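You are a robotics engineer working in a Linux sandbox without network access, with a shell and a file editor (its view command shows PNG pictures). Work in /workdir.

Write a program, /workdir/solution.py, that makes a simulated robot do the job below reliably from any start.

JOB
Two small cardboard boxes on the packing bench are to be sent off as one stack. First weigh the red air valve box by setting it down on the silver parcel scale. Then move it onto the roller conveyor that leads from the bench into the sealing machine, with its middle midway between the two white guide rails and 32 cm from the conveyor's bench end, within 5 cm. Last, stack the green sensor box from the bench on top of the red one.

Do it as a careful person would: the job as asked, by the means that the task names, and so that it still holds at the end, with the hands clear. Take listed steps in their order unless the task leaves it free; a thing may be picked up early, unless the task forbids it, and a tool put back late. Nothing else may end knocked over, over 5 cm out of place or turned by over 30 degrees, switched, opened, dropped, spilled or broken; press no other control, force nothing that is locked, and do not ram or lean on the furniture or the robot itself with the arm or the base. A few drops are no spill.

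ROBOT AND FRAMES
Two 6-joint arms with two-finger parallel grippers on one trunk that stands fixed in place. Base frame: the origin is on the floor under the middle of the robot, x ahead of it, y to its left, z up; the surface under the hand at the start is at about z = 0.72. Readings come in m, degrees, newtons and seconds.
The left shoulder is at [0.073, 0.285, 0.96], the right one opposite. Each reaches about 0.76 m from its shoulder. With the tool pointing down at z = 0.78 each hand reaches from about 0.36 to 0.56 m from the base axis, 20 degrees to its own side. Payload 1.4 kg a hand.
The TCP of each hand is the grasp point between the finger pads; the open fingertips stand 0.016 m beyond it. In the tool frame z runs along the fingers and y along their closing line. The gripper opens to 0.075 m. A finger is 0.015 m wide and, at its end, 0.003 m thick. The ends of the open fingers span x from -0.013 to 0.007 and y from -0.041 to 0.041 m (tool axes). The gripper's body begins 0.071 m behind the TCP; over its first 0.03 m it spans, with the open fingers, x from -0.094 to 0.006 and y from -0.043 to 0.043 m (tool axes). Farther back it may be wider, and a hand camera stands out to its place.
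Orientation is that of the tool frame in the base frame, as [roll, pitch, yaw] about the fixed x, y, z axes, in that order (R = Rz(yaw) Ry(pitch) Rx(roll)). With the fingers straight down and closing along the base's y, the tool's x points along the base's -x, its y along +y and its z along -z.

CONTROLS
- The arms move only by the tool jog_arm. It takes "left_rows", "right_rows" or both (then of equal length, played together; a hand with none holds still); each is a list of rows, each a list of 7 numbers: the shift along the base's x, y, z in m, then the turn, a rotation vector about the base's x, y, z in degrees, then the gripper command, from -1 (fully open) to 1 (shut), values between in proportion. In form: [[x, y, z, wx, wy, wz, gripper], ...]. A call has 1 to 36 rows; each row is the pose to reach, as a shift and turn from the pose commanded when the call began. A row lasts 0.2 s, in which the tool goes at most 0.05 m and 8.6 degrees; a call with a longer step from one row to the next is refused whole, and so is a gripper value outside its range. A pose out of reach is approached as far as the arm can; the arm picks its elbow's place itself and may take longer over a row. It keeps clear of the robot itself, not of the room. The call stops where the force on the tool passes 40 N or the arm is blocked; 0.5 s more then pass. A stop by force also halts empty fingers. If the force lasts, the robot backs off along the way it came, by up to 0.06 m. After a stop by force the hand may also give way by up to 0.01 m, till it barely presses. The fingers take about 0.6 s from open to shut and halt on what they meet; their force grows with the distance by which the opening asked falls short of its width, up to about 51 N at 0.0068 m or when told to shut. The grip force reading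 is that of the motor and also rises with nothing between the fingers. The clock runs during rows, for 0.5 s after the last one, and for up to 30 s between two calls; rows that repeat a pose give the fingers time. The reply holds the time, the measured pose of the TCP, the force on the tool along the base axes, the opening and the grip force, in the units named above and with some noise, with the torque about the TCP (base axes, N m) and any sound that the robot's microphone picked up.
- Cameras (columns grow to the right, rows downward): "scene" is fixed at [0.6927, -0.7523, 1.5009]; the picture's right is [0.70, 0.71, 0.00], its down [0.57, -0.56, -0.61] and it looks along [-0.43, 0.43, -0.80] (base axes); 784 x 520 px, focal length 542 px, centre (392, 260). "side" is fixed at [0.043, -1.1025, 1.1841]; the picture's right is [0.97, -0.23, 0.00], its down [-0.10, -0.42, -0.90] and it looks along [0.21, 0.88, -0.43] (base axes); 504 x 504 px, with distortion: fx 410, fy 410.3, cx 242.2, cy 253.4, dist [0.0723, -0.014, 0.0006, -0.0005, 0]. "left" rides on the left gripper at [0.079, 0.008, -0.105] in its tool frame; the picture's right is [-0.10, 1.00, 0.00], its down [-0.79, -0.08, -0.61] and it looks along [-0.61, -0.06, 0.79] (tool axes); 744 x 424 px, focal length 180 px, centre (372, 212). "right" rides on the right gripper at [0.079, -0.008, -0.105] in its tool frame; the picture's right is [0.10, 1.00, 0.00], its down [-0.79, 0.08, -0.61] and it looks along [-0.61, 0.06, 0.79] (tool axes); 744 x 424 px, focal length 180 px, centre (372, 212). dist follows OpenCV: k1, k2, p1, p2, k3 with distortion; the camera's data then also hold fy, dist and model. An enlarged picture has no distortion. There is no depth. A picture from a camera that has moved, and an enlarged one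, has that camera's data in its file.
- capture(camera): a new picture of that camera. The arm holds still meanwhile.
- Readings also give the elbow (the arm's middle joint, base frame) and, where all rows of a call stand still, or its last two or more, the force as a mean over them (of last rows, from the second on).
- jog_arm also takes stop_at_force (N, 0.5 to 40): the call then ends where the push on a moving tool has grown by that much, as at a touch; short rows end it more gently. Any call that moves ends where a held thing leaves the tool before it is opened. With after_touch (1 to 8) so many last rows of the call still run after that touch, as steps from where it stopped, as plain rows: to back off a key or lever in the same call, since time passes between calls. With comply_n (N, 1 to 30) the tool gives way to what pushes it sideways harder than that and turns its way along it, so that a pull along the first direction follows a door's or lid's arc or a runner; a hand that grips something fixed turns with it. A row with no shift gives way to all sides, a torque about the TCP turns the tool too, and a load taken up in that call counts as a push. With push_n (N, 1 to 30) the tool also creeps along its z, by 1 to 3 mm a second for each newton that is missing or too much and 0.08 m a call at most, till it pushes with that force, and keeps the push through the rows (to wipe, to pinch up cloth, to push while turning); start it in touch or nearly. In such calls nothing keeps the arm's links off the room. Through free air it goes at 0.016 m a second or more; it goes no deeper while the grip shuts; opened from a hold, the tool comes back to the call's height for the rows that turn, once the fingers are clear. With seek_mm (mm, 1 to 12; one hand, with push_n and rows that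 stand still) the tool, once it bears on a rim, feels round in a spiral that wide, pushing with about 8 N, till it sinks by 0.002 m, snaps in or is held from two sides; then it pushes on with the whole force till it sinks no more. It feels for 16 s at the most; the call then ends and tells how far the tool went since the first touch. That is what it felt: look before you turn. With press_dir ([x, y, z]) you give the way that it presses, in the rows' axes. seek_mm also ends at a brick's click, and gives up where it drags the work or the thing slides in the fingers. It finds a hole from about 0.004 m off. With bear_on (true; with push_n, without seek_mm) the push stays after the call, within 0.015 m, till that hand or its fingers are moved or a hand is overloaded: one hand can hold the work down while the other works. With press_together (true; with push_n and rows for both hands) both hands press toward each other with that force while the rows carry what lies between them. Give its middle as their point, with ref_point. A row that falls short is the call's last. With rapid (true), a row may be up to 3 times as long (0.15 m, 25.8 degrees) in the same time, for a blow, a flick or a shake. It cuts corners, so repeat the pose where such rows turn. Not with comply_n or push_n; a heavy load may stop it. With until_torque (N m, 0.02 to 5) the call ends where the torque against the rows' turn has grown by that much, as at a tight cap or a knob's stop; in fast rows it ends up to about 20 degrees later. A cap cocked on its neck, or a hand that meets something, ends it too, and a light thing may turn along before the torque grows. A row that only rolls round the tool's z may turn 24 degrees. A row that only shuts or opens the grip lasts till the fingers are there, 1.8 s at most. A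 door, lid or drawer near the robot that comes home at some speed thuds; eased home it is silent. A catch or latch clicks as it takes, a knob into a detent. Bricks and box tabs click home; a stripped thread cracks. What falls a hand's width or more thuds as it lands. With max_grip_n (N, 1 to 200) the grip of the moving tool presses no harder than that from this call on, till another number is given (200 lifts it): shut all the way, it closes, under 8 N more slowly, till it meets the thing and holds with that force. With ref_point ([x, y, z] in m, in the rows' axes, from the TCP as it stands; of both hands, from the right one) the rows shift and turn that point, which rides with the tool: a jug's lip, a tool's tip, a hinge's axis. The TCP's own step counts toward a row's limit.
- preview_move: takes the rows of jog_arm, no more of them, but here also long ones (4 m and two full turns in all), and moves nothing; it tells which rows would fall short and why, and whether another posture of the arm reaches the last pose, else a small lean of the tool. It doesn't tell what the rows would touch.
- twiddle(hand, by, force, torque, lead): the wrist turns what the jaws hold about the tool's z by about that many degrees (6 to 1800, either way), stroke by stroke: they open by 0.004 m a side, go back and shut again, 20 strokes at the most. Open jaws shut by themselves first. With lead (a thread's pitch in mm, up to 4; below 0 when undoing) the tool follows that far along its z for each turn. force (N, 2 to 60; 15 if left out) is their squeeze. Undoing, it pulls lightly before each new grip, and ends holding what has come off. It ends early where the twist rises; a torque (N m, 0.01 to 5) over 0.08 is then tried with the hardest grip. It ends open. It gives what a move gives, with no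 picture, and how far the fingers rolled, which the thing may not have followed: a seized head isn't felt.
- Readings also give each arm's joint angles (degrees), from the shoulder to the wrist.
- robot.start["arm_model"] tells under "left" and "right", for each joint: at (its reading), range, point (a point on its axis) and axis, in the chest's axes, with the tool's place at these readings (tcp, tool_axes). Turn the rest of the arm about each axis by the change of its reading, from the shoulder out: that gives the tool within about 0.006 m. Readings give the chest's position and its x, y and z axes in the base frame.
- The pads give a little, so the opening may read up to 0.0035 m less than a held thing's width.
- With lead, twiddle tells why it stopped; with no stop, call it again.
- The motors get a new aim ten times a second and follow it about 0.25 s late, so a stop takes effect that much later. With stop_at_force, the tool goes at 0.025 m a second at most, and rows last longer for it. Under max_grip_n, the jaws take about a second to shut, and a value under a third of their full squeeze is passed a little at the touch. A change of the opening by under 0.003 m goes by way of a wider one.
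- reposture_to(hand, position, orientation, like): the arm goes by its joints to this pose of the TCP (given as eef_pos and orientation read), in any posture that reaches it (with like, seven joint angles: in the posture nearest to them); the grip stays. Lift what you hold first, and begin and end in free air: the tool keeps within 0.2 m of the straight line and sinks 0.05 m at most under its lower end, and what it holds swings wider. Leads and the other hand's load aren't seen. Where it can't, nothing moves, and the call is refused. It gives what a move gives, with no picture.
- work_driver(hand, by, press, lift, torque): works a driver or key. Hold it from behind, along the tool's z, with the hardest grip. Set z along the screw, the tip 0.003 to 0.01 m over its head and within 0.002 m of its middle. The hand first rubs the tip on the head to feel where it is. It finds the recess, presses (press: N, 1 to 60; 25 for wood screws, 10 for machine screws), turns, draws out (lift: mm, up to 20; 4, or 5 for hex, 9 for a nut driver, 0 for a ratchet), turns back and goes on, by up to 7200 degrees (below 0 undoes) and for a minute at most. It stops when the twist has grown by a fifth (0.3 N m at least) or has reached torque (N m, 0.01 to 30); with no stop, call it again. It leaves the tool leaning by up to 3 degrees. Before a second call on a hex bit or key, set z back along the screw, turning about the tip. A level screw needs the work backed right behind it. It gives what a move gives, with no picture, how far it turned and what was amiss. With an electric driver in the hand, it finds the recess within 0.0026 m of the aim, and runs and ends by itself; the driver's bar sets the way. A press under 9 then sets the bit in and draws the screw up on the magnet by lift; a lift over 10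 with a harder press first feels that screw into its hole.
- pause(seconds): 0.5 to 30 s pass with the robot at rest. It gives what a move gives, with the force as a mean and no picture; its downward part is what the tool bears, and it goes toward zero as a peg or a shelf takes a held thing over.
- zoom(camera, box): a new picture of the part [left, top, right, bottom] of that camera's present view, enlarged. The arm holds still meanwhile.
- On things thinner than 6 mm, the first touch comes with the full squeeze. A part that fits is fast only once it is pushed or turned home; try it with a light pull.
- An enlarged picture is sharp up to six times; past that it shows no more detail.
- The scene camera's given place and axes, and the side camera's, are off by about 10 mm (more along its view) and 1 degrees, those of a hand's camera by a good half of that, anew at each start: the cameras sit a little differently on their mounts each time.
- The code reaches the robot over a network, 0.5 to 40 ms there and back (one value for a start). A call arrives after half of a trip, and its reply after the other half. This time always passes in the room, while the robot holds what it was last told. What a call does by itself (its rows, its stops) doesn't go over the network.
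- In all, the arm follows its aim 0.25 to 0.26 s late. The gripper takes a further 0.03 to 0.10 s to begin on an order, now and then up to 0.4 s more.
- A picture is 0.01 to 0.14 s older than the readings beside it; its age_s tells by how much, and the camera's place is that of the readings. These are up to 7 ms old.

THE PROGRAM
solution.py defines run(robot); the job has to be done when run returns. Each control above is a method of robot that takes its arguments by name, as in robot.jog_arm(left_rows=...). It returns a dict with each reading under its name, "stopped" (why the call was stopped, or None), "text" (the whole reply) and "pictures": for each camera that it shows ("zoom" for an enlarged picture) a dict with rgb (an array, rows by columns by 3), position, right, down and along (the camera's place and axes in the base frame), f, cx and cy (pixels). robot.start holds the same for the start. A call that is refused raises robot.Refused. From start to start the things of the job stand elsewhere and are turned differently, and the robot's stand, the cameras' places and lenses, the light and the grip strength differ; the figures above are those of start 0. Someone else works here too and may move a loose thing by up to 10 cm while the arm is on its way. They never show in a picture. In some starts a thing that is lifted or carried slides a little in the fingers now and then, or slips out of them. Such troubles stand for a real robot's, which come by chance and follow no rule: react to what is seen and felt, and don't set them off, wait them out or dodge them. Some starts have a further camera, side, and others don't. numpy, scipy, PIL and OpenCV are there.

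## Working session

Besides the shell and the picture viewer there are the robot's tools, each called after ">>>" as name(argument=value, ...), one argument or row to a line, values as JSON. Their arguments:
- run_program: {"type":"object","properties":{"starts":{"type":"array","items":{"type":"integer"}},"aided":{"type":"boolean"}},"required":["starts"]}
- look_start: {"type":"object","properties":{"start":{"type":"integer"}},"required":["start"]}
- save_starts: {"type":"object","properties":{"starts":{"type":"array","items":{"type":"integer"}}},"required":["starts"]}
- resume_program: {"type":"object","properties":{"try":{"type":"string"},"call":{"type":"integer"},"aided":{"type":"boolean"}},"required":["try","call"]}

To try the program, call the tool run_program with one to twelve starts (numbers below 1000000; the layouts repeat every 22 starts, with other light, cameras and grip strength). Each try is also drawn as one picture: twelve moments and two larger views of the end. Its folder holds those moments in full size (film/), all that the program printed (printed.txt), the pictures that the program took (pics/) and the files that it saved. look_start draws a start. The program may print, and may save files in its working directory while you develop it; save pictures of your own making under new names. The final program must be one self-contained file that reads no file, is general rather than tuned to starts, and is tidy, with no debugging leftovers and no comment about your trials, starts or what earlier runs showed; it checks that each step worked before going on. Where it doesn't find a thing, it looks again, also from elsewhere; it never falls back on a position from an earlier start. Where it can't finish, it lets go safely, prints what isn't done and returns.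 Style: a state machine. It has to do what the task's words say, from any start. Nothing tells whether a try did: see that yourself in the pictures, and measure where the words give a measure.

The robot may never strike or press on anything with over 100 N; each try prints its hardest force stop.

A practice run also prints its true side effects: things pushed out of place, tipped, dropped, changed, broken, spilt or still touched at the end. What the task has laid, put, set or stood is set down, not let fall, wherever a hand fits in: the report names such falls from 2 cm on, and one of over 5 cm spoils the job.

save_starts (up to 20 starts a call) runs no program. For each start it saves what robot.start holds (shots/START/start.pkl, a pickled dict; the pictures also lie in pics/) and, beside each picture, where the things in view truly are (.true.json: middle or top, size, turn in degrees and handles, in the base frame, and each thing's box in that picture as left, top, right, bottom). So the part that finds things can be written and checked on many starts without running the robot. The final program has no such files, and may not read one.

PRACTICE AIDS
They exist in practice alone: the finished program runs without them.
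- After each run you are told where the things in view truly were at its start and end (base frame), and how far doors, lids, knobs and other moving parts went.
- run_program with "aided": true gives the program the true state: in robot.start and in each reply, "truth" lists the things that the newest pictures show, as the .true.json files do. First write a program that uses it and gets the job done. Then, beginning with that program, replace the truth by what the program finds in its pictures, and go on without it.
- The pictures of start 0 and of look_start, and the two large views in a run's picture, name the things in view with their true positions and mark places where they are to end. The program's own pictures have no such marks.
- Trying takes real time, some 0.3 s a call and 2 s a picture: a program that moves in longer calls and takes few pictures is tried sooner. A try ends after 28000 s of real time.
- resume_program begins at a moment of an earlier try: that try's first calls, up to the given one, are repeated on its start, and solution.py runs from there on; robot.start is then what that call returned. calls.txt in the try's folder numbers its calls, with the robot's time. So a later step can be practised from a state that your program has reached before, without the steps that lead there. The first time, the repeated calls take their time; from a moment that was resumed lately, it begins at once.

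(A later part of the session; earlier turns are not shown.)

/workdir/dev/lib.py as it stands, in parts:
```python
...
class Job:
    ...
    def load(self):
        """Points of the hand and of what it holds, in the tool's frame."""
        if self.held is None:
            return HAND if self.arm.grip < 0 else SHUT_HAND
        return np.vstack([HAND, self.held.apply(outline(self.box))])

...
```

```bash
cd /workdir; cat src/d_scale.py src/e_conveyor.py src/f_fingers.py src/g_linkage.py
```

```text
# --------------------------------------------------------------------------------------- scale

SCALE_Z = BENCH_Z + 0.018
SCALE_HALF = np.array([0.11, 0.085])    # the scale's frame lies in its top, x toward the display
DISPLAY, DISPLAY_HALF = np.array([0.086, 0.0, 0.0]), np.array([0.012, 0.03])
BUTTON, BUTTON_RADIUS = np.array([0.086, 0.055, 0.0]), 0.0095
PAN = np.array([-0.018, 0.0, 0.0])


def rounded_outline(centre, half, corner, count):
    """Points and normals along the straight parts of a rectangle with rounded corners."""
    a, b = half[0] * X, half[1] * Y
    sides = [line_points(centre + n - t + corner * unit(t), centre + n + t - corner * unit(t),
                         unit(n), count) for n, t in ((a, b), (-a, b), (b, a), (-b, a))]
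    return tuple(map(np.concatenate, zip(*sides)))


RING = np.array([turn(Z * angle) @ X for angle in range(0, 360, 30)])
SCALE_EDGES = [rounded_outline(np.zeros(3), SCALE_HALF, 0.02, 24),
               rounded_outline(DISPLAY, DISPLAY_HALF, 0.003, 8),
               (BUTTON + BUTTON_RADIUS * RING, RING)]


def scale_guesses(view, near, within, cell=0.003):
    """The poses at which the scale's edges best match the directions of those in the picture."""
    frame = Pose.level(near[0], near[1], SCALE_Z, 0)
    rgb, seen = view.plan(frame, within + 0.15, cell)
    dx, dy = (cv2.Sobel(np.log(rgb + 20), cv2.CV_32F, *order) / 8 for order in ((1, 0), (0, 1)))
    power = (dx * dx + dy * dy).sum(axis=2) + 0.03 ** 2
    directions = np.dstack([(dx * dx - dy * dy).sum(axis=2), (2 * dx * dy).sum(axis=2)])
    directions = cv2.GaussianBlur(directions * (seen / power)[..., None], (0, 0), 0.8)
    points, normals = map(np.concatenate, zip(*SCALE_EDGES))
    middle = int(0.14 / cell)
    ranked = []
    for yaw in range(0, 360, 4):
        u, v = np.rint((points @ turn(Z * yaw).T)[:, :2] / cell).astype(int).T + middle
        twice = 2 * (np.arctan2(normals[:, 1], normals[:, 0]) + np.radians(yaw))
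        template = np.zeros((2 * middle + 1, 2 * middle + 1, 2), np.float32)
        np.add.at(template, (v, u), np.stack([np.cos(twice), np.sin(twice)], axis=1))
        match = cv2.matchTemplate(directions.astype(np.float32), template, cv2.TM_CCORR)
        _, score, _, place = cv2.minMaxLoc(match)
        x, y = (np.array(place) + middle - len(seen) // 2) * cell
        ranked.append((score, frame @ Pose.level(x, y, 0, yaw)))
    peaks = [r for i, r in enumerate(ranked)
             if r[0] >= max(ranked[i - 1][0], ranked[(i + 1) % len(ranked)][0])]
    return [pose for _, pose in sorted(peaks, key=lambda r: -r[0])[:6]]


def refine_scale(view, guess):
    def measure(pose, reach):
        for (points, normals), kind, sign in zip(SCALE_EDGES, ("step", "step", "drop"), (1, 1, -1)):
            yield edges_across(view, pose, points, sign * normals, reach, kind)

    per_metre = view.f / view.depth(guess.p)
    reaches = [max(length * per_metre, 2.5) for length in (0.012, 0.008, 0.005, 0.003)]
    return Sighting(*fit_edges(view, guess, measure, reaches, resting_prior(guess, *view.doubt)))


def likeness_to_scale(view, pose):
    """From 0 to 1: whether an outline is mostly seen and holds a green display and a dark button."""
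    def colour(points):
        points = points[view.sees(pose.apply(points), 1)]
        if len(points) < 4:
            return None
        return np.median(View.sample(view.rgb, view.project(pose.apply(points))[None])[0], axis=0)

    display = colour(rounded_outline(DISPLAY, 0.8 * DISPLAY_HALF, 0.001, 6)[0])
    button, around = (colour(BUTTON + share * BUTTON_RADIUS * RING) for share in (0.7, 1.5))
    greenness = 0.0 if display is None else 1 - (display[0] + display[2]) / (2 * display[1] + 1)
    darkness = 0.0 if button is None or around is None else 1 - button.sum() / (around.sum() + 1)
    marks = np.clip(greenness / 0.05, 0, 1) * (greenness < 0.25) + np.clip(darkness / 0.25, 0, 1)
    shown = np.mean(view.sees(pose.apply(SCALE_EDGES[0][0]), 2))
    return min(marks / 1.3, 1) * min(shown / 0.6, 1)


def find_scale(view, near, within):
    fits = [refine_scale(view, guess) for guess in scale_guesses(view, near, within)
            if view.shows(guess.p)]
    return best_of(Sighting(fit.pose, fit.quality * likeness_to_scale(view, fit.pose)) for fit in fits)


# ------------------------------------------------------------------------------------ conveyor

# The conveyor's frame lies in the roller tops at the bench end, midway between the guide rails,
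# with x toward the bench.
ROLLER_Z = 0.72
ROLLER_PITCH, ROLLER_RADIUS = 0.0615, 0.022
ROLLERS = -0.037 - ROLLER_PITCH * np.arange(9)
BENCH_END = line_points([-0.005, -0.25, 0.002], [-0.005, 0.2, 0.002], -X, 40)
RAIL_X = np.array([-0.55, -0.50, -0.34, -0.025])
RAIL_Y = np.array([0.166, 0.167, 0.198, 0.212])
RAIL_HALF, RAIL_LOW, RAIL_HIGH = 0.004, 0.011, 0.039
GOAL = np.array([-0.32, 0.0, 0.0])


def roller_outlines(eye, places):
    """Points and normals along the far side of each roller, as seen from a place."""
    lines = []
    for x in places:
        axis = np.array([x, 0, -ROLLER_RADIUS])
        sight = (axis - eye) * [1, 0, 1]
        away = np.copysign(1, sight[0])
        lean = 90 + np.degrees(np.arcsin(min(ROLLER_RADIUS / np.linalg.norm(sight), 1)))
        edge = axis + ROLLER_RADIUS * turn(-away * lean * Y) @ unit(sight)
        lines.append(line_points(edge - 0.15 * Y, edge + 0.15 * Y, away * X, 9))
    return tuple(map(np.concatenate, zip(*lines)))


def rail_outline(eye, side):
    """Points and normals along both outlines of one guide rail, as seen from a place."""
    x = np.linspace(RAIL_X[0] + 0.01, RAIL_X[-1] - 0.01, 44)
    y = side * np.interp(x, RAIL_X, RAIL_Y)
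    points = [np.stack([x, y + face * RAIL_HALF,
                        np.where(face * (eye[1] - y) > RAIL_HALF, RAIL_LOW, RAIL_HIGH)], axis=1)
              for face in (-1, 1)]
    return np.concatenate(points), np.repeat([-Y, Y], len(x), axis=0)


def guess_conveyor(view, near, within, bench, cell=0.005):
    """The pose at which a field of evenly spaced stripes ends, toward a place on the bench."""
    def stripes(frame):
        rgb, seen = view.plan(frame.shifted(-0.01 * Z), within + 0.35, cell)
        light = np.log(rgb.mean(axis=2) + 15)
        return (light - cv2.GaussianBlur(light, (0, 0), 0.025 / cell)) * seen, seen

    detail, _ = stripes(Pose.level(near[0], near[1], ROLLER_Z, 0))
    fx, fy = np.meshgrid(*[np.fft.fftfreq(1024, cell)] * 2)
    spectrum = np.abs(np.fft.fft2(np.tanh(detail / 0.2), fx.shape))
    peak = np.argmax(spectrum * (np.abs(np.hypot(fx, fy) * ROLLER_PITCH - 1) < 0.12))
    template = np.ones((int(0.52 / cell), int(0.7 / cell)), np.float32)
    template[:, int(0.55 / cell):] = -2
    guesses = []
    for flip in (0, 180):
        frame = Pose.level(near[0], near[1], ROLLER_Z, heading([fx.flat[peak], fy.flat[peak]]) + flip)
        detail, seen = stripes(frame)
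        wave = detail * np.exp(2j * np.pi * np.arange(len(seen)) * cell / ROLLER_PITCH)
        blur = (0.015 / cell, 0.025 / cell)
        share = np.abs(ndimage.gaussian_filter(wave, blur)) / np.sqrt(
            ndimage.gaussian_filter(detail ** 2, blur) + 0.05 ** 2)
        striped = np.clip((share - 0.35) / 0.15, -0.5, 1) * seen
        match = cv2.matchTemplate(striped.astype(np.float32), template, cv2.TM_CCORR)
        x, y = (np.array(cv2.minMaxLoc(match)[3]) - len(seen) // 2) * cell + [0.53, 0.31]
        guesses.append(frame @ Pose.level(x, y, 0, 0))
    return max(guesses, key=lambda pose: pose.inverse().apply(bench)[0])


def refine_conveyor(view, guess, roughly=True):
    """Fits the rollers, then finds the rails along them and, for a rough guess, the bench end."""
    def rollers(pose, reach, places=ROLLERS):
        outlines = roller_outlines(pose.inverse().apply(view.camera.p), places)
        return [edges_across(view, pose, *outlines, reach, "drop")]

    def rails(pose, reach):
        eye = pose.inverse().apply(view.camera.p)
        return [edges_across(view, pose, *rail_outline(eye, side), reach, "drop") for side in (-1, 1)]

    def whole(pose, reach):
        bench_end = edges_across(view, pose, *BENCH_END, reach, "drop")
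        return rollers(pose, reach) + [bench_end] + rails(pose, reach)

    def support(parts, within=1.6):
        return np.array([np.sum((np.abs(offsets) < within) * weights) / max(len(weights), 20)
                         for _, _, offsets, weights in parts])

    def slid(pose, axis, shifts):
        return [pose.shifted(pose.R @ axis * shift) for shift in shifts]

    def fit(start, measure, reaches):
        return fit_edges(view, start, measure, reaches, lambda pose: np.append(
            level(pose), (pose.p - start.p) @ start.R[:, 1] / 0.01))

    def ending_at(pose):
        pose = max(slid(pose, Y, np.arange(-0.15, 0.15, 0.004) / (1 if roughly else 5)),
                   key=lambda option: support(rails(option, 3), 2).sum())
        pose, _ = fit(pose, whole, reaches[1:])
        shares = support(whole(pose, 3))
        beyond = support(rollers(pose, 4, ROLLERS[:2] + 2 * ROLLER_PITCH), 3)[0]
        return Sighting(pose, float(shares @ [0.2, 0.25, 0.275, 0.275] - 0.3 * beyond))

    level = resting_prior(guess, *view.doubt)
    per_metre = view.f / np.linalg.norm(guess.apply(GOAL / 2) - view.camera.p)
    reaches = [max(length * per_metre, 2.5) for length in (0.02, 0.014, 0.008, 0.005)]
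    fitted, _ = max((fit(start, rollers, reaches) for start in slid(guess, X, (-0.02, 0, 0.02))),
                    key=lambda result: result[1])
    return best_of(map(ending_at, slid(fitted, X, ROLLER_PITCH * np.arange(-2, 3) if roughly else [0])))


def find_conveyor(view, near, within, bench):
    return refine_conveyor(view, guess_conveyor(view, near, within, bench))


# ------------------------------------------------------------------------------------- fingers

# The outline of a finger as its camera sees it: (tool x, distance from the pad, tool z).
FINGER_EDGE = np.array([
    [-42.5, 1, -33], [-33.5, 1, -19], [-23, 1, -2], [-13, 1, 10], [-8.5, 1, 15], [2.5, 1, 15.5],
    [3.5, 3, 15], [3.5, 7, -4], [3.5, 9, -13], [3.5, 14.5, -28], [3.5, 24, -50], [3.5, 26, -56]]) / 1000
FINGER_FOOT = np.array([[0.005, 0.025, -0.075], [-0.06, 0, -0.075], [-0.09, 0, -0.047]])
GRIPPER_FRONT = rectangle([-0.044, 0, -0.066], 0.05 * X, 0.046 * Y)


def on_finger(points, side, opening):
    return (points + [0, opening / 2, 0]) * [1, side, 1]


def hide_hand(view, tool, opening):
    """Marks the pixels of a hand camera's view that show its own gripper."""
    for side in (-1, 1):
        for part in (FINGER_EDGE[1:9], np.vstack([FINGER_EDGE[[0, 1, 8, 9, 10, 11]], FINGER_FOOT])):
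            view.hide(tool.apply(on_finger(part, side, opening)))
    view.hide(tool.apply(np.vstack([GRIPPER_FRONT, GRIPPER_FRONT - 0.08 * Z])))


def fit_fingers(view, opening):
    """The pose of the dark fingers in a view whose camera is given in the tool's frame."""
    points, outward = [], []
    for side in (-1, 1):
        edge = on_finger(FINGER_EDGE, side, opening)
        pixels = view.project(edge)
        for i in (0, 1, 2, 3, 6, 7, 8, 9):
            normal = side * unit(pixels[i + 1] - pixels[i])[::-1] * [1, -1]
            points += [edge[i] + share * (edge[i + 1] - edge[i]) for share in (0.1, 0.3, 0.5, 0.7, 0.9)]
            outward += [normal] * 5
    points, outward = np.array(points), np.array(outward)
    darkness = -60 * np.log(cv2.GaussianBlur(view.grey, (0, 0), 0.7) + 10)
    shifts = np.array(list(itertools.product(np.arange(-0.018, 0.0181, 0.0015), repeat=3)))
    pixels = view.project(points + shifts[:, None])
    contrast = View.sample(darkness, pixels - 2 * outward) - View.sample(darkness, pixels + 2 * outward)
    guess = Pose(shifts[np.argmax(np.clip(contrast, -15, 40).sum(axis=1))], np.eye(3))

    def measure(pose, reach):
        offsets, drop = find_edges(darkness, view.project(pose.apply(points)), outward, reach)
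        yield points, outward, offsets, np.clip((drop - 5) / 20, 0, 1)

    return Sighting(*fit_edges(view, guess, measure, (4, 3, 3),
                               lambda pose: np.append(rotvec(pose.R) / 0.3, pose.p / 0.01)))


# ---------------------------------------------------------------------------------------- arms

FULLY_OPEN = 0.075
GRIP_FORCE, GUARD_FORCE = 30, 30
DOWN = np.diag([-1.0, 1.0, -1.0])               # fingers down, closing along y
WRIST_TO_TCP = np.array([0.044, 0.0, 0.1663])   # in tool axes
SHOULDER_OFFSET, UPPER_ARM, FOREARM, WRIST_LINK = 0.02, 0.264, 0.2522, 0.074
FOREARM_BEND = np.arctan2(0.06, 0.245)
JOINT_LOW = np.array([-140, -80, 0, -84, 8, -110])
JOINT_HIGH = np.array([140, 112, 168, 84, 172, 110])


class Linkage:
    """The kinematics of one arm.  Joint angles count as the right arm's do."""

    def __init__(self, base):
        self.base = np.array(base, float)

    def solve(self, pose):
        """Joint angles for tool poses, and how far the arm is from being stretched."""
        def dot(a, b):
            return np.sum(a * b, axis=-1)

        wrist = pose.p - pose.R @ WRIST_TO_TCP - self.base
        azimuth = np.arctan2(wrist[..., 1], wrist[..., 0])
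        out = np.stack([np.cos(azimuth), np.sin(azimuth), 0 * azimuth], axis=-1)
        across = np.cross(Z, out)
        x, z = pose.R[..., 0], pose.R[..., 2]
        lean = np.arctan2(dot(z, out), -z[..., 2])
        r = dot(wrist, out) - WRIST_LINK * np.sin(lean) - SHOULDER_OFFSET
        h = wrist[..., 2] + WRIST_LINK * np.cos(lean)
        span = np.hypot(r, h)
        bend = np.arccos(np.clip(
            (span ** 2 - UPPER_ARM ** 2 - FOREARM ** 2) / (2 * UPPER_ARM * FOREARM), -1, 1))
        shoulder = np.arctan2(r, h) - np.arctan2(FOREARM * np.sin(bend),
                                                 UPPER_ARM + FOREARM * np.cos(bend))
        elbow = bend + FOREARM_BEND
        inward = -np.cos(lean)[..., None] * out - np.sin(lean)[..., None] * Z
        joints = [azimuth, shoulder, elbow, np.pi - lean - shoulder - elbow,
                  np.arccos(np.clip(dot(z, across), -1, 1)),
                  np.arctan2(dot(np.cross(inward, x), z), dot(inward, x))]
        return np.degrees(np.stack(joints, axis=-1)), UPPER_ARM + FOREARM - span

    def pose(self, joints):
        azimuth, shoulder, elbow, wrist, swing, roll = joints
        upper = turn(Y * shoulder)
        fore = turn(Y * (shoulder + elbow - np.degrees(FOREARM_BEND)))
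        hand = turn(Y * (shoulder + elbow + wrist))
        R = hand @ turn(X * (swing - 90)) @ turn(Z * roll)
        p = (SHOULDER_OFFSET * X + UPPER_ARM * upper[:, 2] + FOREARM * fore[:, 2]
             + WRIST_LINK * hand[:, 2] + R @ WRIST_TO_TCP)
        return Pose(self.base, turn(Z * azimuth)) @ Pose(p, R)

    def spare(self, pose):
        """The reach to spare at tool poses; below zero where they cannot be taken."""
        joints, slack = self.solve(pose)
        return np.where(np.all((joints > JOINT_LOW) & (joints < JOINT_HIGH), axis=-1), slack, -1.0)

    def within_reach(self, pose, spare):
        """The pose, drawn toward the shoulder if it lies too far out, and down if too high."""
        most = np.clip(flat_distance(self.base, pose.p) - 0.3, 0.001, 0.2)
        inward = np.outer(np.arange(0, most, 0.005), unit((self.base - pose.p) * [1, 1, 0]))
        for drop in np.arange(0, max(pose.p[2] - 0.85, 0.001), 0.01):
            options = Pose(pose.p + inward - drop * Z, np.tile(pose.R, (len(inward), 1, 1)))
            feasible = self.spare(options) >= spare
            if feasible.any():
                return options[feasible.argmax()]
        return pose

    def sweep(self, start, end):
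        """Poses from start to end by way of the joints, at an evenly changing height."""
        first, last = (self.solve(pose)[0] for pose in (start, end))
        shares = np.linspace(0, 1, 3 + int(np.abs(last - first).max() / 4))[1:-1]
        poses = [self.pose(first + share * (last - first)) for share in shares]
        for pose, share in zip(poses, shares):
            pose.p[2] = start.p[2] + share * (end.p[2] - start.p[2])
        return [self.within_reach(pose, 0.002) for pose in poses] + [end]
```

```bash
cd /workdir; cat src/h_arm.py src/i_planning.py; cat dev/debug.py dev/sab.py
```

```text
class Blocked(Exception):
    """A move ended before its last pose."""


class Arm:
    """One arm with its gripper and its camera.

    The hand hangs a little off its readings.  Its tilt and its sag are learnt from things at rest
    in its pictures, and the poses that this class takes and gives are corrected for them.
    """

    def __init__(self, robot, hand, parking_heading):
        self.robot, self.hand, start = robot, hand, robot.start
        waist, shoulder = start["arm_model"][hand]["point"][:2]
        self.linkage = Linkage(np.add(start["chest position"], [waist[0], waist[1], shoulder[2]]))
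        self.parking = self.stretched(parking_heading, 0.22, 0.99)
        self.read(start)
        self.first_joints, self.grip = list(start[hand + "_joint angles"]), -1.0
        self.tilt, self.knows_tilt, self.sag = np.zeros(3), False, 0.0
        self.mount = self.reading.inverse() @ View(start["pictures"][hand]).camera
        self.fingers = Sighting(HOME, 0.0)
        self.missed = []        # poses that the hand has failed to get to

    def read(self, reply):
        angles = Rotation.from_euler("xyz", reply[self.hand + "_orientation"], degrees=True)
        self.reading = Pose(reply[self.hand + "_eef_pos"], angles.as_matrix())
        self.opening = reply[self.hand + "_opening"]
        self.upward_force = reply[self.hand + "_wrist_force"][2]
        return reply["stopped"]

    def stretched(self, direction, length, z, pitch=0):
        """The pose with the hand that far from the shoulder, its fingers pitched outward."""
        place = self.linkage.base * [1, 1, 0] + turn(Z * direction) @ [length, 0, z]
        return Pose(place, turn(Z * direction) @ turn(-Y * pitch) @ DOWN)

    def facing(self, place):
        return turn(np.multiply.outer(heading(place - self.linkage.base), Z))

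    @property
    def pose(self):
        return self.as_true(self.reading)

    @property
    def is_parked(self):
        return self.pose.is_near(self.parking, 0.03, 15)

    def as_true(self, pose):
        return Pose(pose.p - self.sag * Z, turn(self.facing(pose.p) @ self.tilt) @ pose.R)

    def as_read(self, pose):
        return Pose(pose.p + self.sag * Z, turn(-self.facing(pose.p) @ self.tilt) @ pose.R)

    def spare(self, pose):
        return self.linkage.spare(self.as_read(pose))

    def within_reach(self, pose, spare=0.006):
        return self.as_true(self.linkage.within_reach(self.as_read(pose), spare))

    def way_cost(self, poses):
        """A small cost that grows with the turn of the joints on the way to each pose."""
        turns = self.linkage.solve(poses)[0] - self.linkage.solve(self.reading)[0]
        return np.minimum(np.abs(turns).max(axis=-1), 100) / 300

    def sweep(self, start, end):
        return [self.as_true(pose) for pose in self.linkage.sweep(self.as_read(start), self.as_read(end))]

    def learn(self, seen, view, height=None):
        """Learns from a thing that should lie level, at a height; returns its pose set right."""
        correction, pivot = levelling(seen), self.pose.p
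        if np.linalg.norm(rotvec(correction)) > (4.5 if self.knows_tilt else 9):
            return seen
        self.tilt, self.knows_tilt = self.tilt + self.facing(pivot).T @ rotvec(correction), True
        seen = seen.turned(correction, pivot)
        excess = 0.0 if height is None else seen.p[2] - height
        excess *= abs(self.sag + excess) < 0.014
        self.sag += excess
        view.camera = view.camera.turned(correction, pivot).shifted(-excess * Z)
        return seen.shifted(-excess * Z)

    def look(self):
        view = View(self.robot.capture(camera=self.hand)["pictures"][self.hand])
        self.reading = view.camera @ self.mount.inverse()
        if self.fingers.quality < 0.95 and self.opening > FULLY_OPEN - 0.002:
            view.camera = self.mount
            self.fingers = best_of([self.fingers, fit_fingers(view, self.opening)])
        view.camera = self.pose @ self.fingers.pose.inverse() @ self.mount
        view.doubt = 0.01, 4
        hide_hand(view, self.pose, self.opening)
        return view

    def jog(self, poses, **options):
        here = self.reading
        rows = [[*map(float, pose.p - here.p), *map(float, rotvec(pose.R @ here.R.T)), self.grip]
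                for pose in poses]
        return self.read(self.robot.jog_arm(**{self.hand + "_rows": rows}, **options))

    def follow(self, path, step=0.03, within=0.015):
        """Moves through poses by a step for each row, and makes up for the lag of the soft joints."""
        poses = spaced([self.reading] + [self.as_read(pose) for pose in path], step, 200 * step)
        batches = [poses[i:i + 26] for i in range(0, len(poses), 26)]
        for count, batch in enumerate(batches + [poses[-1:]] * 3):
            if count >= len(batches) and self.reading.is_near(poses[-1], within, 1 + 250 * within):
                return
            stopped = self.jog(spaced([self.reading, batch[0]], 0.045, 8) + batch[1:])
            if stopped:
                raise Blocked(stopped)
            if not self.reading.is_near(batch[-1], 0.03 if self.upward_force > 10 else 0.07, 15):
                break
        if not self.reading.is_near(poses[-1], within + 0.012, 8):
            self.missed.append(path[-1])
            raise Blocked("the arm fell short")

    def lower(self, pose):
        """Creeps down to a pose, until it is reached or the hand bears on something."""
        free = self.upward_force
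        for _ in range(4):
            stopped = self.jog(spaced([self.reading, self.as_read(pose)], 0.004, 1)[:36],
                               stop_at_force=GUARD_FORCE)
            left = self.pose.p[2] - pose.p[2]       # the joints' friction alone may stop a call
            if left < (0.01 if stopped else 0.005) or self.upward_force > free + 8:
                return

    def unwind(self):
        """Goes to the parking pose by the joints, out of a posture that straight moves cannot leave."""
        angles = Rotation.from_matrix(self.parking.R).as_euler("xyz", degrees=True)
        self.read(self.robot.reposture_to(hand=self.hand, position=self.parking.p.tolist(),
                                          orientation=angles.tolist(), like=self.first_joints))

    def set_grip(self, grip, **options):
        self.grip = float(grip)
        self.jog([self.reading] * 3, **options)

    def wait(self, seconds):
        self.read(self.robot.pause(seconds=seconds))


def spaced(path, length, angle):
    """Evenly spaced poses along a path, at most that length and that angle apart."""
    legs = [(b.p - a.p, rotvec(b.R @ a.R.T)) for a, b in zip(path, path[1:])]
    ends = np.cumsum([0] + [max(np.linalg.norm(shift) / length, np.linalg.norm(spin) / angle, 1e-6)
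                            for shift, spin in legs])
    poses = []
    for at in np.linspace(0, ends[-1], int(np.ceil(ends[-1])) + 1)[1:]:
        i = min(np.searchsorted(ends, at), len(legs)) - 1
        share = (at - ends[i]) / (ends[i + 1] - ends[i])
        poses.append(Pose(path[i].p + share * legs[i][0], turn(share * legs[i][1]) @ path[i].R))
    return poses


# ------------------------------------------------------------------------------------ planning

@dataclass
class Block:
    """An obstacle: a rectangle, and all that lies under it."""
    frame: Pose
    half: tuple
    top: float
    headroom: float = 0.005

    def clearance(self, points):
        """How far to its side each point is; infinite for those that pass over it."""
        beyond = np.abs((points - self.frame.p) @ self.frame.R[:, :2]) - self.half
        aside = np.linalg.norm(np.maximum(beyond, 0), axis=-1) + np.minimum(beyond.max(axis=-1), 0)
        return np.where(points[..., 2] > self.top + self.headroom, np.inf, aside)


CROSSBEAM = Block(Pose.level(0.041, 0, 0, 0), (0.123, 0.437), 0.857, 0.015)     # carries the robot's arms


def wire(corners, spacing=0.02):
    """Points along a line through corners."""
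    corners = np.array(corners, float)
    return np.concatenate([np.linspace(a, b, 2 + int(np.linalg.norm(b - a) / spacing))[1:]
                           for a, b in zip(corners, corners[1:])])


def hand_outline(opening):
    """Points along the edges of the fingers, the gripper's body and the camera, in the tool's frame."""
    y = opening / 2
    half = wire([[-0.094, 0, -0.06], [-0.09, y + 0.009, -0.047], [-0.03, y + 0.008, -0.018],
                 [-0.011, y + 0.004, 0.016], [0.006, y + 0.004, 0.016], [0.006, y + 0.013, -0.025],
                 [0.006, y + 0.026, -0.055], [0.006, 0.046, -0.066], [0.006, 0.045, -0.1],
                 [0.095, 0.022, -0.105], [0.095, 0.022, -0.14], [-0.044, 0.04, -0.166],
                 [-0.094, 0.043, -0.1], [-0.094, 0.046, -0.066]], 0.025)
    return np.vstack([half, half * [1, -1, 1]])


HAND, SHUT_HAND = hand_outline(FULLY_OPEN), hand_outline(0)


def outline(box):
    """Points around the bottom and the top of a box."""
    return wire(box.corners[[0, 2, 6, 4, 0, 1, 3, 7, 5, 1]], 0.025)


def clearance(poses, points, obstacles):
    """The least distance from the obstacles of points that ride with each of the poses."""
    placed = poses.apply(points)
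    return np.min([block.clearance(placed).min(axis=-1) for block in obstacles], axis=0)


def raised(tool, height):
    """The pose from which the fingers slide down on a box, between upright and along themselves."""
    way = Z - tool.R[..., 2] * [0.6, 0.6, 0]
    way = way - tool.R[..., 1] * np.sum(way * tool.R[..., 1], axis=-1, keepdims=True)
    return tool.shifted(height * way / way[..., 2:])


@dataclass
class Options:
    """Poses to choose from, and what each costs."""
    poses: Pose
    costs: np.ndarray

    @staticmethod
    def of(pairs):
        poses, costs = zip(*pairs)
        return Options(Pose.stack(poses), np.array(costs, float))

    def __add__(self, other):
        return Options(Pose(np.concatenate([self.poses.p, other.poses.p]),
                            np.concatenate([self.poses.R, other.poses.R])),
                       np.concatenate([self.costs, other.costs]))

    def both_ways(self):
        return self + Options(self.poses @ HALF_TURN, self.costs)


def grasps(half, roll):
    """Tool poses across a box's width, in a frame that rests as the box does."""
    if half[2] > half[0]:       # it stands on end
        depth, ways = 0.04, itertools.product((-50, -40, -35, 0, 30), (0.3, 0, -0.3), [0])
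    else:
        depth, ways = 0.026, [*itertools.product((*range(-20, 51, 10), 55), (0.3, 0, -0.2, -0.4, -0.7), [0]),
                              *itertools.product((0, 20, 40), (0.3, 0, -0.4), [0.015])]
    options = []
    for pitch, offset, higher in ways:
        R = turn(X * roll) @ turn(-Y * pitch) @ DOWN
        z = max(0.009 - half[2] - (HAND @ R[2]).min(), half[2] - depth) + higher
        cost = (abs(pitch - 2) / 80 + max(pitch - 45, 0) / 12 + abs(offset) + 3 * offset ** 2
                + abs(roll) / 12 + 100 * higher)
        options.append((Pose([offset * half[0], 0, z], R), cost))
    return Options.of(options)


def holds(box, R, roll=0):
    """Tool poses in a box's frame for gripping it, from any side, where it rests turned by R."""
    frame, half = box.resting(Pose(np.zeros(3), R))
    sides = []
    for yaw in (0, 90, 180, 270):
        across = np.abs(turn(Z * yaw)) @ half
        if 2 * across[1] < FULLY_OPEN:
            options = grasps(across, roll)
            side = Pose(np.zeros(3), R.T @ frame.R @ turn(Z * yaw))
            sides.append(Options(side @ options.poses, options.costs))
    return sum(sides[1:], sides[0])


def shoulder_distance(arms, places):
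    return np.min([np.linalg.norm(places - arm.linkage.base, axis=-1) for arm in arms], axis=0)


def effort(arm, tools, obstacles, hand=HAND):
    """The cost of bringing the hand down to tool poses; infinite where that cannot be done."""
    lowest = tools.p[..., 2] + (tools.R[..., 2, :] @ hand.T).min(axis=-1)
    costs = np.where(lowest > BENCH_Z - 0.002, 300 * np.maximum(BENCH_Z + 0.006 - lowest, 0), np.inf)
    free = np.isfinite(costs)
    spare = np.minimum(arm.spare(tools[free]), arm.spare(raised(tools[free], 0.05)) + 0.003)
    costs[free] += np.where(spare > 0.006, 30 * np.maximum(0.03 - spare, 0), np.inf)
    free = np.isfinite(costs)
    room = clearance(tools[free], hand, obstacles)
    costs[free] += np.where(room > -0.002, 150 * np.maximum(0.016 - room, 0), np.inf)
    for pose in arm.missed:
        is_alike = np.sum(tools.R * pose.R, axis=(-2, -1)) > 1 + 2 * np.cos(np.radians(15))
        costs += is_alike & (np.linalg.norm(tools.p - pose.p, axis=-1) < 0.12)
    return costs


def placing_costs(arm, tools_on_box, targets, obstacles):
    """For each target and each hold, the cost of setting the box down there."""
    tools = targets.poses[:, None] @ tools_on_box[None]
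    costs = np.full(tools.p.shape[:2], np.inf)
    from_above = tools.R[..., 2, 2] < -0.45
    costs[from_above] = effort(arm, tools[from_above], obstacles)
    return costs + targets.costs[:, None]


def least_placing_costs(arm, tools_on_box, targets, obstacles):
    return placing_costs(arm, tools_on_box, targets.both_ways(), obstacles).min(axis=0, initial=np.inf)


def onward_costs(arms, box, rest, places, targets, obstacles):
    """For places where a box rests on the same face, the least cost of one move to a target."""
    options, best = holds(box, rest), np.inf
    for arm in arms:
        costs = options.costs + least_placing_costs(arm, options.poses, targets, obstacles)
        useful = np.isfinite(costs)
        picking = effort(arm, places[:, None] @ options.poses[useful][None], obstacles)
        best = np.minimum(best, (picking + costs[useful]).min(axis=1, initial=np.inf))
    return best


@dataclass
class Pick:
    cost: float
    arm: Arm
    hold: Pose      # the tool's pose in the box's frame


def plan_pick(arms, box, pose, targets, obstacles):
    """The best way to pick a box up so that it can be set down on one of the targets."""
    picks = []
    for arm in arms:
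        placing = least_placing_costs(arm, holds(box, pose.R).poses, targets, obstacles)
        for roll in range(-10, 11, 5):
            options = holds(box, pose.R, roll)
            tools = pose @ options.poses
            costs = effort(arm, tools, obstacles) + options.costs + placing + arm.way_cost(tools)
            picks.append(Pick(costs.min(), arm, options.poses[costs.argmin()]))
    return min(picks, key=lambda pick: pick.cost)


def hooks(edge, outward):
    """Poses in which the shut fingers reach down over a point on a box's top edge."""
    ways = itertools.product(range(-40, 41, 20), (0, 20, 35, 45, 50, 55, 60, 65), (0, -90, 90),
                             (0.018, 0.012, 0.006))
    yaw, pitch, spin, beyond = np.array(list(ways)).T[..., None]
    R = turn((heading(outward) + yaw) * Z) @ turn(-pitch * Y) @ DOWN @ turn(spin * Z)
    slant = np.radians(pitch + 13 * (spin != 0))      # the fingers' backs taper
    depth = np.minimum(beyond / np.cos(np.radians(yaw)) / np.tan(slant + 1e-3), 0.018)
    tips = edge + (beyond + 0.003) * outward - (depth - 0.003) * Z
    costs = np.abs(yaw) / 80 + np.abs(pitch - 30) / 50 + np.abs(spin) / 120 + 120 * (0.018 - beyond)
    return Options(Pose(tips - 0.015 * R[..., 2], R), costs[:, 0])


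@dataclass
class Drag:
    cost: float
    arm: Arm
    hook: Pose      # the tool's pose, with its place taken from the box's middle
    shift: np.ndarray


def plan_drag(arms, box, pose, shifts, costs, obstacles):
    """The best way to hook a box by its far side and to draw it along by one of the shifts."""
    (frame, half), drags = box.resting(pose), [Drag(np.inf, None, None, None)]
    for shift, cost in sorted(zip(shifts, costs), key=lambda option: option[1]):
        if cost > min(drag.cost for drag in drags):
            break
        back = -frame.R.T @ unit(shift)
        side = np.argmax(np.abs(back[:2]))
        edge = frame.apply(back * half[side] / abs(back[side]) + half[2] * Z)
        options = hooks(edge, frame.R[:, side] * np.sign(back[side]))
        tools = options.poses
        free = tools.apply(SHUT_HAND)[..., 2].min(axis=1) > frame.p[2] - half[2] + 0.006
        for share in (0, 0.5):
            free &= clearance(tools.shifted(share * shift), SHUT_HAND, obstacles) > 0.005
        for arm in arms:
            spare = arm.spare(tools)
            totals = cost + options.costs + effort(arm, tools.shifted(shift), obstacles, SHUT_HAND)
            totals += np.where(free & (spare > 0.002), 60 * np.maximum(0.02 - spare, 0), np.inf)
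            totals += 1.0 * arm.is_parked
            drags.append(Drag(totals.min(), arm, tools[totals.argmin()].shifted(-pose.p), shift))
    return min(drags, key=lambda drag: drag.cost)




# ---- development only
import pickle, time
import warnings; warnings.simplefilter("ignore")
np.set_printoptions(precision=1, suppress=True, linewidth=200)
class Spy:
    def __init__(self, robot): self.r=robot; self.start=robot.start; self.Refused=robot.Refused; self.n=0; self.truth={}; self.note(robot.start); self.log=[]
    def note(self, reply):
        T=reply.get('truth') or []
        for t in (T['things'] if isinstance(T,dict) else T):
            if t['name']=='parts pack': self.truth[RED if max(t['size'])>0.11 else GREEN]=(np.array(t['centre']),t['yaw'],t['tilt'])
            if t['name']=='parcel scale pan': self.truth['scale']=(np.array(t['top']),t['yaw']-90,0)
            if t['name']=='infeed conveyor': self.truth['conveyor']=(np.array(t['top']),t['yaw']-90,0)
        self.last=reply
    def __getattr__(self, name):
        def call(**kw):
            r=getattr(self.r,name)(**kw); self.n+=1; self.note(r)
            if name=='jog_arm':
                h='left' if 'left_rows' in kw else 'right'
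                D(f"    #{self.n} jog {h[0]} {len(kw[h+'_rows'])} p",np.array(r[h+'_eef_pos'])*1000,'F',np.array(r[h+'_wrist_force']),'o',round(r[h+'_opening']*1000,1),r[h+'_grip_force'],r['stopped'] or '',[k[:30]+':'+str(v)[:80] for k,v in r.items() if k not in self.start and k!='truth' and 'mean force' not in k and 'allow a turn' not in k] or '')
            return r
        return call
LINES=[]
def D(*a): LINES.append(' '.join(map(str,a)))
def run(robot):
    spy=Spy(robot); job=Job(spy); views=[]
    def report(thing):
        P=job.world.poses.get(thing)
        if P is None: return 'none'
        p=P.apply({'scale':PAN,'conveyor':GOAL}.get(thing,np.zeros(3))); t=spy.truth.get(thing)
        return f"{name_of(thing)[:5]} {p*1000} y{P.yaw:.0f} l{P.lean:.0f}"+(f"u{np.round(P.R[2],1)}" if P.lean>40 else "")+(f" err{(p-t[0])*1000} {wrap(P.yaw-t[1],180):.1f} tl{t[2]}" if t else '')
    def wrapm(cls,name,after):
        f=getattr(cls,name)
        def g(self,*a,**k):
            r=f(self,*a,**k); after(self,a,r); return r
        g.__name__=name; setattr(cls,name,g)
    wrapm(Arm,'look',lambda s,a,v:(views.append(dict(n=spy.n,rgb=v.rgb.clip(0,255).astype(np.uint8),cam=(v.camera.p,v.camera.R),tool=(s.pose.p,s.pose.R),f=v.f,truth={name_of(k):t for k,t in spy.truth.items()},opening=s.opening)),D(f"    #{spy.n} look {len(views)-1} {s.hand[0]} fq{s.fingers.quality:.2f}")))
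    Q=[]
    wrapm(BoxFinder,'refine',lambda s,a,r:Q.append(r.quality))
    wrapm(Job,'sight',lambda s,a,r:(D('   sight',r,report(a[0]),'q',np.array([Q[0],max(Q)])*100 if Q else '','tilt',s.arm.tilt,'sag',round(s.arm.sag*1000,1)),Q.clear()))
    wrapm(Job,'sight_held',lambda s,a,r:(D('   held',s.held.p*1000,rotvec(s.held.R@(DOWN if s.held.R[0,0]<0 else DOWN@HALF_TURN.R).T),'q',np.array([Q[0],max(Q)])*100),Q.clear()))
    wrapm(Job,'find',lambda s,a,r:(D('   find',name_of(a[0]),a[1],round(r.quality,2)),Q.clear()))
    for fn in ('refine_conveyor','refine_scale'):
        def g(*a,f=globals()[fn],**k):
            r=f(*a,**k); Q.append(r.quality); return r
        globals()[fn]=g
    wrapm(Job,'confirm',lambda s,a,r:(a[0]!='bench' and D('   confirm',r,round(Q[-1],2),report(a[0])),Q.clear()))
    wrapm(Job,'pick_target',lambda s,a,r:r[0] is not None and D('   target',r[0].p*1000,round(r[0].yaw),name_of(r[1])))
    for name in STATES:
        if hasattr(Job,name): wrapm(Job,name,lambda s,a,r,name=name:D(f"{name} -> {getattr(r,'__name__',r)}",*([report(t) for t in s.world.poses] if name in('search','look_again','check_conveyor','finish') else []),f"hold {s.hold.p*1000} {Rotation.from_matrix(s.hold.R@DOWN.T).as_euler('ZXY',degrees=True)}" if getattr(r,'__name__',r)=='grasp' else f"drag {s.drag.cost:.1f} {s.drag.shift*1000} {s.drag.hook.p*1000} {Rotation.from_matrix(s.drag.hook.R@DOWN.T).as_euler('ZYZ',degrees=True)}" if getattr(r,'__name__',r)=='draw_nearer' else ''))
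    sabotage(job,spy)
    try: job.run()
    finally:
        open('debug.txt','w').write('\n'.join(LINES)+'\n'); pickle.dump(views,open('views.pkl','wb'))
STATES='search look_again check_conveyor choose approach grasp carry set_down check_placing draw_nearer regrip recover finish give_up'.split()
def sabotage(job,spy):
    if RED not in spy.truth: return
    c=spy.truth[RED][0]; todo=next((list(v) for k,v in SAB.items() if flat_distance(k,c)<0.003),[])
    f=Job.carry
    def carry(s):
        for t in todo:
            if s.box.name.startswith(t[0]) and name_of(s.destination).startswith(t[1]):
                todo.remove(t); arm,w=s.arm,s.world; P=arm.pose@s.held; how,arg=t[2],t[3]
                if how in('side','end'):
                    want=heading(P.p-arm.linkage.base)+(0 if how=='side' else 90); spot=arg[1:3] or P.p[:2]
                    opts=[Pose.level(*spot,P.p[2]+0.02,want+k) for k in (0,180)]
                    P=max(opts,key=lambda t:arm.spare(t@s.held.inverse())); s.travel(P@s.held.inverse())
                    axis=P.R[:,0] if how=='side' else P.R[:,1]
                    opts=[]
                    for sg in (1,-1):
                        Q=P.turned(turn(axis*sg*arg[0]),P.p); Q=Q.shifted((w.floor(s.box,Q.p)+0.012-Q.apply(s.box.corners)[:,2].min())*Z)
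                        tool=Q@s.held.inverse(); tool=tool.shifted(max(0.73-tool.apply(HAND)[:,2].min(),0)*Z); opts.append(tool)
                    tool=max(opts,key=lambda t:arm.spare(t)); arm.follow([tool.shifted(0.03*Z),tool],0.02)
                else:
                    F=w.poses[{'scale':'scale','conv':'conveyor','red':RED}[how]]
                    z={'scale':0.74,'conv':0.76,'red':0.77}[how]+0.025+s.box.half[2]
                    opts=[Pose.level(*F.apply([arg[0],arg[1],0])[:2],z,F.yaw+arg[2]+k)@s.held.inverse() for k in (0,180)]
                    s.travel(max(opts,key=lambda t:arm.spare(t)-arm.way_cost(t)/10))
                arm.set_grip(-1); arm.follow([arm.within_reach(arm.pose.shifted(-0.07*arm.pose.R[:,2]+0.01*Z))]); arm.follow([arm.within_reach(arm.pose.shifted(0.08*Z))]); arm.set_grip(1); D('SABOTAGE',t)
                raise Blocked('test drop')
        return f(s)
    carry.__name__='carry'; Job.carry=carry
    g=Job.choose; T=World.targets; S={'rests':None}
    RESTS={'end':[turn(Y*90)],'lie':[turn(X*62)],'head':[turn(X*62),turn(X*140)]}
    def choose(s):
        nxt=g(s)
        for t in todo:
            if t[1]=='any' and s.box.name.startswith(t[0]) and S['rests'] is None:
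                todo.remove(t); S['rests']=list(RESTS[t[2]])
        if S['rests']:
            up=s.world.poses[s.box].R[2]; P=Pose(X,S['rests'][0]); want=(levelling(P)@P.R)[2]
            if (abs(up@want)>0.9 if abs(want[2])<0.5 else up@want>0.9): S['rests'].pop(0)
            if not S['rests']:
                S['rests']=None; D('SABOTAGE done'); s.park(s.arm); s.world.poses[s.box]=None; return s.search
            s.destination='bench'
        return nxt
    def targets(w,arms,box,dest):
        if not S['rests']: return T(w,arms,box,dest)
        R=S['rests'][0]; spots=w.on_bench(box,R); spots=Options(spots.poses.shifted(0.008*Z*(abs(R[2,0])<0.5)),spots.costs+15*np.maximum(shoulder_distance(arms,spots.poses.p)-0.5,0))
        return w.with_stopovers(arms,box,UPRIGHT,spots) if w.poses[box].lean<20 else spots
    choose.__name__='choose'; Job.choose=choose; World.targets=targets
SAB={(0.417, -0.289): [('green', 'any', 'lie', [])], (0.483, -0.136): [('green', 'red', 'red', [0.0, 0.04, 0.0])], (0.381, -0.22): [('green', 'red', 'red', [0.0, -0.037, 10.0])], (0.466, -0.215): [('red', 'any', 'end', [])], (0.452, -0.229): [('green', 'any', 'head', [])]}
```

```bash
cd /workdir; cat dev/vv.py dev/brief.sh dev/after.sh dev/sum.sh; ls runs/025_start11; grep -v "jog" runs/025_start11/debug.txt | tail -60 | cut -c1-220
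```

```text
import sys,pickle,cv2,numpy as np
run=sys.argv[1]; V=pickle.load(open(f'/workdir/runs/{run}/views.pkl','rb')); ims=[]
for i in map(int,sys.argv[2:]):
    im=np.ascontiguousarray(V[i]['rgb'][40:340,212:532,::-1]); cv2.putText(im,str(i),(5,20),0,0.7,(0,255,255),2); ims.append(im)
while len(ims)%4: ims.append(ims[0]*0)
cv2.imwrite('/workdir/dev/views.png',np.vstack([np.hstack(ims[i:i+4]) for i in range(0,len(ims),4)]))
# brief view of a run's log
grep -v "^    #.* look\|^choose\|^carry\|^set_down ->\|^check_placing\|^grasp ->" runs/$1/debug.txt | awk '!/^    #.* jog/ || /stopped|reach/' | sed 's/ tl0//; s/  */ /g' | cut -c1-${2:-150}
# lines after a pattern in a run's log: after.sh run pattern count [before]
grep -v "^    #.* look\|^choose\|^carry ->\|^set_down ->\|^grasp -> carry" runs/$1/debug.txt | sed 's/ tl0//; s/  */ /g' | awk '!/^ #.* jog/ || /stopped/' | cut -c1-140 | grep -A$3 -B${4:-0} "$2"
# one line for each of the given runs: states other than the usual ones, worst sighting
for r in "$@"; do echo "$r: $(grep -o '^[a-z_]* -> [a-zA-Z_]*' $r/debug.txt | awk '{print $3}' | grep -v 'check_conveyor\|choose\|approach\|carry\|set_down\|check_placing\|None' | tr '\n' ' ' | sed 's/grasp/g/g') | reach: $(grep -c 'out of reach' $r/debug.txt) | confirm: $(grep confirm $r/debug.txt | awk '{printf "%s ", $3}')"; done
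calls.txt
debug.txt
film
film.png
pics
printed.txt
solution.py
views.pkl
   sight True green [  19.7 -623.9  747.5] y24 l90u[-0.  1.  0.] err[-10.3  -8.9   0.5] 0.7 tl90 q [ 4.6 64.4] tilt [-1.   8.8  0. ] sag 2.2
approach -> choose 
choose -> approach 
    #108 look 29 r fq1.00
   sight True green [  15.6 -626.6  747.5] y23 l90u[0. 1. 0.] err[-14.4 -11.6   0.5] 0.5 tl90 q [70.5 70.6] tilt [-1.3  9.2  0. ] sag 4.0
approach -> draw_nearer drag 6.0 [99.8  6.4  0. ] [-59.1  -8.   24.8] [ 23.7  35.  180. ]
    #112 look 30 r fq1.00
   sight True green [  12.6 -629.2  758.9] y24 l96u[ 0.   1.  -0.1] err[-17.4 -14.2  11.9] 0.9 tl90 q [72. 72.] tilt [-1.3  9.2  0. ] sag 4.0
    #114 look 31 r fq1.00
   sight True green [  10.5 -629.6  759.1] y24 l95u[ 0.   1.  -0.1] err[-19.5 -14.6  12.1] 0.7 tl90 q [78.4 78.4] tilt [-1.3  9.2  0. ] sag 4.0
    #117 look 32 r fq1.00
   sight True green [  41.7 -631.1  757.7] y20 l95u[ 0.1  1.  -0.1] err[-16.3 -17.1  10.7] 1.3 tl90 q [56.4 56.7] tilt [-1.3  9.2  0. ] sag 4.0
    #119 look 33 r fq1.00
   sight True green [  73.8 -629.4  756.3] y17 l96u[ 0.   1.  -0.1] err[-14.2 -17.4   9.3] 0.6 tl90 q [59.4 60.3] tilt [-1.3  9.2  0. ] sag 4.0
    #121 look 34 r fq1.00
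   sight True green [ 109.1 -625.   754. ] y16 l97u[-0.   1.  -0.1] err[-12.9 -16.    6. ] 0.6 tl90 q [67.  67.6] tilt [-1.3  9.2  0. ] sag 4.0
    #125 look 35 r fq1.00
   sight True green [ 102.8 -622.3  747.5] y16 l90u[ 0.  1. -0.] err[-17.2 -13.3   0.5] 2.3 tl89 q [92.4 93.5] tilt [-3.5  7.2  0. ] sag 4.0
draw_nearer -> choose 
choose -> approach 
    #127 look 36 r fq1.00
   sight True green [ 107.6 -626.5  747.5] y16 l90u[ 0.  1. -0.] err[-12.4 -17.5   0.5] 1.6 tl89 q [98.6 98.6] tilt [-3.9  5.3  0. ] sag 8.5
approach -> grasp hold [13.5 16.5 -0. ] [  0. -90.   0.]
    #129 look 37 r fq1.00
   sight True green [ 110.8 -627.1  747.5] y16 l90u[-0.  1. -0.] err[ -9.2 -18.1   0.5] 1.7 tl89 q [96.8 96.8] tilt [-3.7  4.4  0. ] sag 6.9
    #132 look 38 r fq1.00
   sight True green [ 112.6 -627.1  747.5] y16 l90u[-0.  1. -0.] err[ -7.4 -18.1   0.5] 2.0 tl89 q [94.4 94.4] tilt [-3.5  3.8  0. ] sag 6.2
    #135 look 39 r fq1.00
   held [13.2 -0.1 16. ] [-90.6   0.3   0.1] q [95.8 95.8]
grasp -> carry 
   target [ 428.4 -134.2  763. ] 30 bench
carry -> set_down 
   target [ 428.4 -134.2  763. ] 30 bench
recover -> look_again 
    #140 look 40 r fq1.00
look_again -> search red b [   8.6 -560.7  745. ] y0 l0 err[-20.4 -21.7   0. ] 1.1 tl0 none scale [ 427.8 -508.5  740. ] y1 l0 err[ 1.8 -8.5 -0. ] 1.4 tl0 conve [   2.2 -558.1  720. ] y0 l0 err[-22.8 -21.1   0. ] 0.3 tl0
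   find green box scene 0.34
   find green box side 0.15
    #145 look 41 r fq1.00
   find green box right 0.19
   find green box scene 0.33
   find green box side 0.16
    #152 look 42 r fq1.00
   find green box right 0.09
    #155 look 43 r fq1.00
   find green box right 0.0
    #158 look 44 r fq1.00
   find green box right 0.41
    #161 look 45 r fq1.00
   find green box right 0.19
    #163 look 46 r fq1.00
   find green box right 0.0
    #166 look 47 l fq1.00
   find green box left 0.0
    #168 look 48 l fq1.00
   find green box left 0.09
    #171 look 49 l fq1.00
   find green box left 0.0
search -> give_up red b [   8.6 -560.7  745. ] y0 l0 err[-20.4 -21.7   0. ] 1.1 tl0 none scale [ 427.8 -508.5  740. ] y1 l0 err[ 1.8 -8.5 -0. ] 1.4 tl0 conve [   2.2 -558.1  720. ] y0 l0 err[-22.8 -21.1   0. ] 0.3 tl0 
give_up -> None 
```

```bash
cd /workdir; python dev/vv.py 025_start11 39 40 41 44; ls runs/025_start11/pics | tail -20; tail -5 runs/025_start11/printed.txt
```

```text
181_right.json
181_right.png
182_zoom.json
182_zoom.png
184_right.json
184_right.png
185_zoom.json
185_zoom.png
188_right.json
188_right.png
190_right.json
190_right.png
193_left.json
193_left.png
195_left.json
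195_left.png
196_zoom.json
196_zoom.png
199_left.json
199_left.png
The green box has left the hand.
set_down: stopped in row 8 (right hand): the held thing left the tool; the commanded pose is now the measured one
The green box has left the hand.
The green box is nowhere to be seen.
Not done: stacking the green box on it
```

View /workdir/dev/views.png

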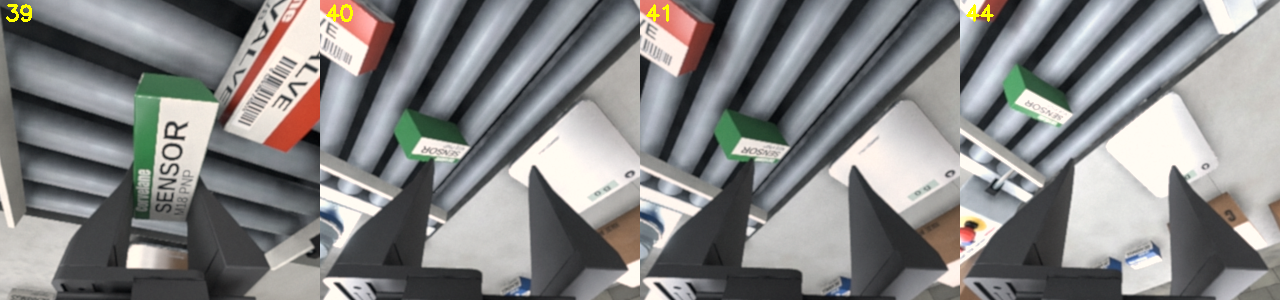

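```bash
cd /workdir; cat > dev/t_fall.py <<'E'
import sys,pickle,numpy as np,cv2
sys.path.insert(0,'/workdir/dev')
from lib import *
from hv import hview
V=pickle.load(open('/workdir/runs/025_start11/views.pkl','rb'))
for i in (40,41,44): print(i,V[i]['truth'])
im=np.hstack([cv2.resize(V[i]['rgb'][110:230,242:362,::-1] if i<44 else V[i]['rgb'][80:200,232:352,::-1],None,fx=4,fy=4,interpolation=cv2.INTER_CUBIC) for i in (40,41,44)])
cv2.imwrite('/workdir/dev/views.png',im)
E
cat dev/hv.py; python dev/t_fall.py
```

```text
import sys,pickle; sys.path.insert(0,'dev')
from lib import *
np.set_printoptions(precision=3,suppress=True,linewidth=200)
def hview(run,i):
    d=pickle.load(open(f'/workdir/runs/{run}/views.pkl','rb'))[i]; p,R=d['cam']
    v=View(dict(rgb=d['rgb'],f=d.get('f',180),cx=372,cy=212,position=p,right=R[:,0],down=R[:,1],along=R[:,2])); v.doubt=0.01,4
    hide_hand(v,Pose(*d['tool']),d['opening']); v.tool=Pose(*d['tool']); return v
def crop(v,box,pose,F=None,size=300):
    px=v.project(pose.apply(box.corners)); c=px.mean(0); h=max(np.ptp(px,axis=0).max()*0.7,20); k=size/(2*h)
    M=np.array([[k,0,size/2-k*c[0]],[0,k,size/2-k*c[1]]]); im=cv2.warpAffine(v.rgb.clip(0,255).astype(np.uint8)[:,:,::-1].copy(),M,(size,size),flags=cv2.INTER_CUBIC)
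    for lab,_,cs in box.facing(v,pose): cv2.polylines(im,[((v.project(pose.apply(cs))@M[:,:2].T+M[:,2])).astype(np.int32)],True,(255,0,255) if lab==2 else (255,255,0),1)
    if F is None: return im
    return np.hstack([im,cv2.cvtColor(cv2.warpAffine(F.mask.astype(np.uint8)*255,M,(size,size),flags=cv2.INTER_NEAREST),cv2.COLOR_GRAY2BGR)])
40 {'red box': (array([ 0.029, -0.539,  0.745]), -1.0, 0), 'scale': (array([ 0.426, -0.5  ,  0.74 ]), 0.0, 0), 'conveyor': (array([ 0.025, -0.537,  0.72 ]), 0.0, 0), 'green box': (array([ 0.2  , -0.598,  0.748]), 0.0, 90)}
41 {'red box': (array([ 0.029, -0.539,  0.745]), -1.0, 0), 'scale': (array([ 0.426, -0.5  ,  0.74 ]), 0.0, 0), 'conveyor': (array([ 0.025, -0.537,  0.72 ]), 0.0, 0), 'green box': (array([ 0.2  , -0.598,  0.748]), 0.0, 90)}
44 {'red box': (array([ 0.029, -0.539,  0.745]), -1.0, 0), 'scale': (array([ 0.426, -0.5  ,  0.74 ]), 0.0, 0), 'conveyor': (array([ 0.025, -0.537,  0.72 ]), 0.0, 0), 'green box': (array([ 0.2  , -0.598,  0.748]), 0.0, 90)}
```

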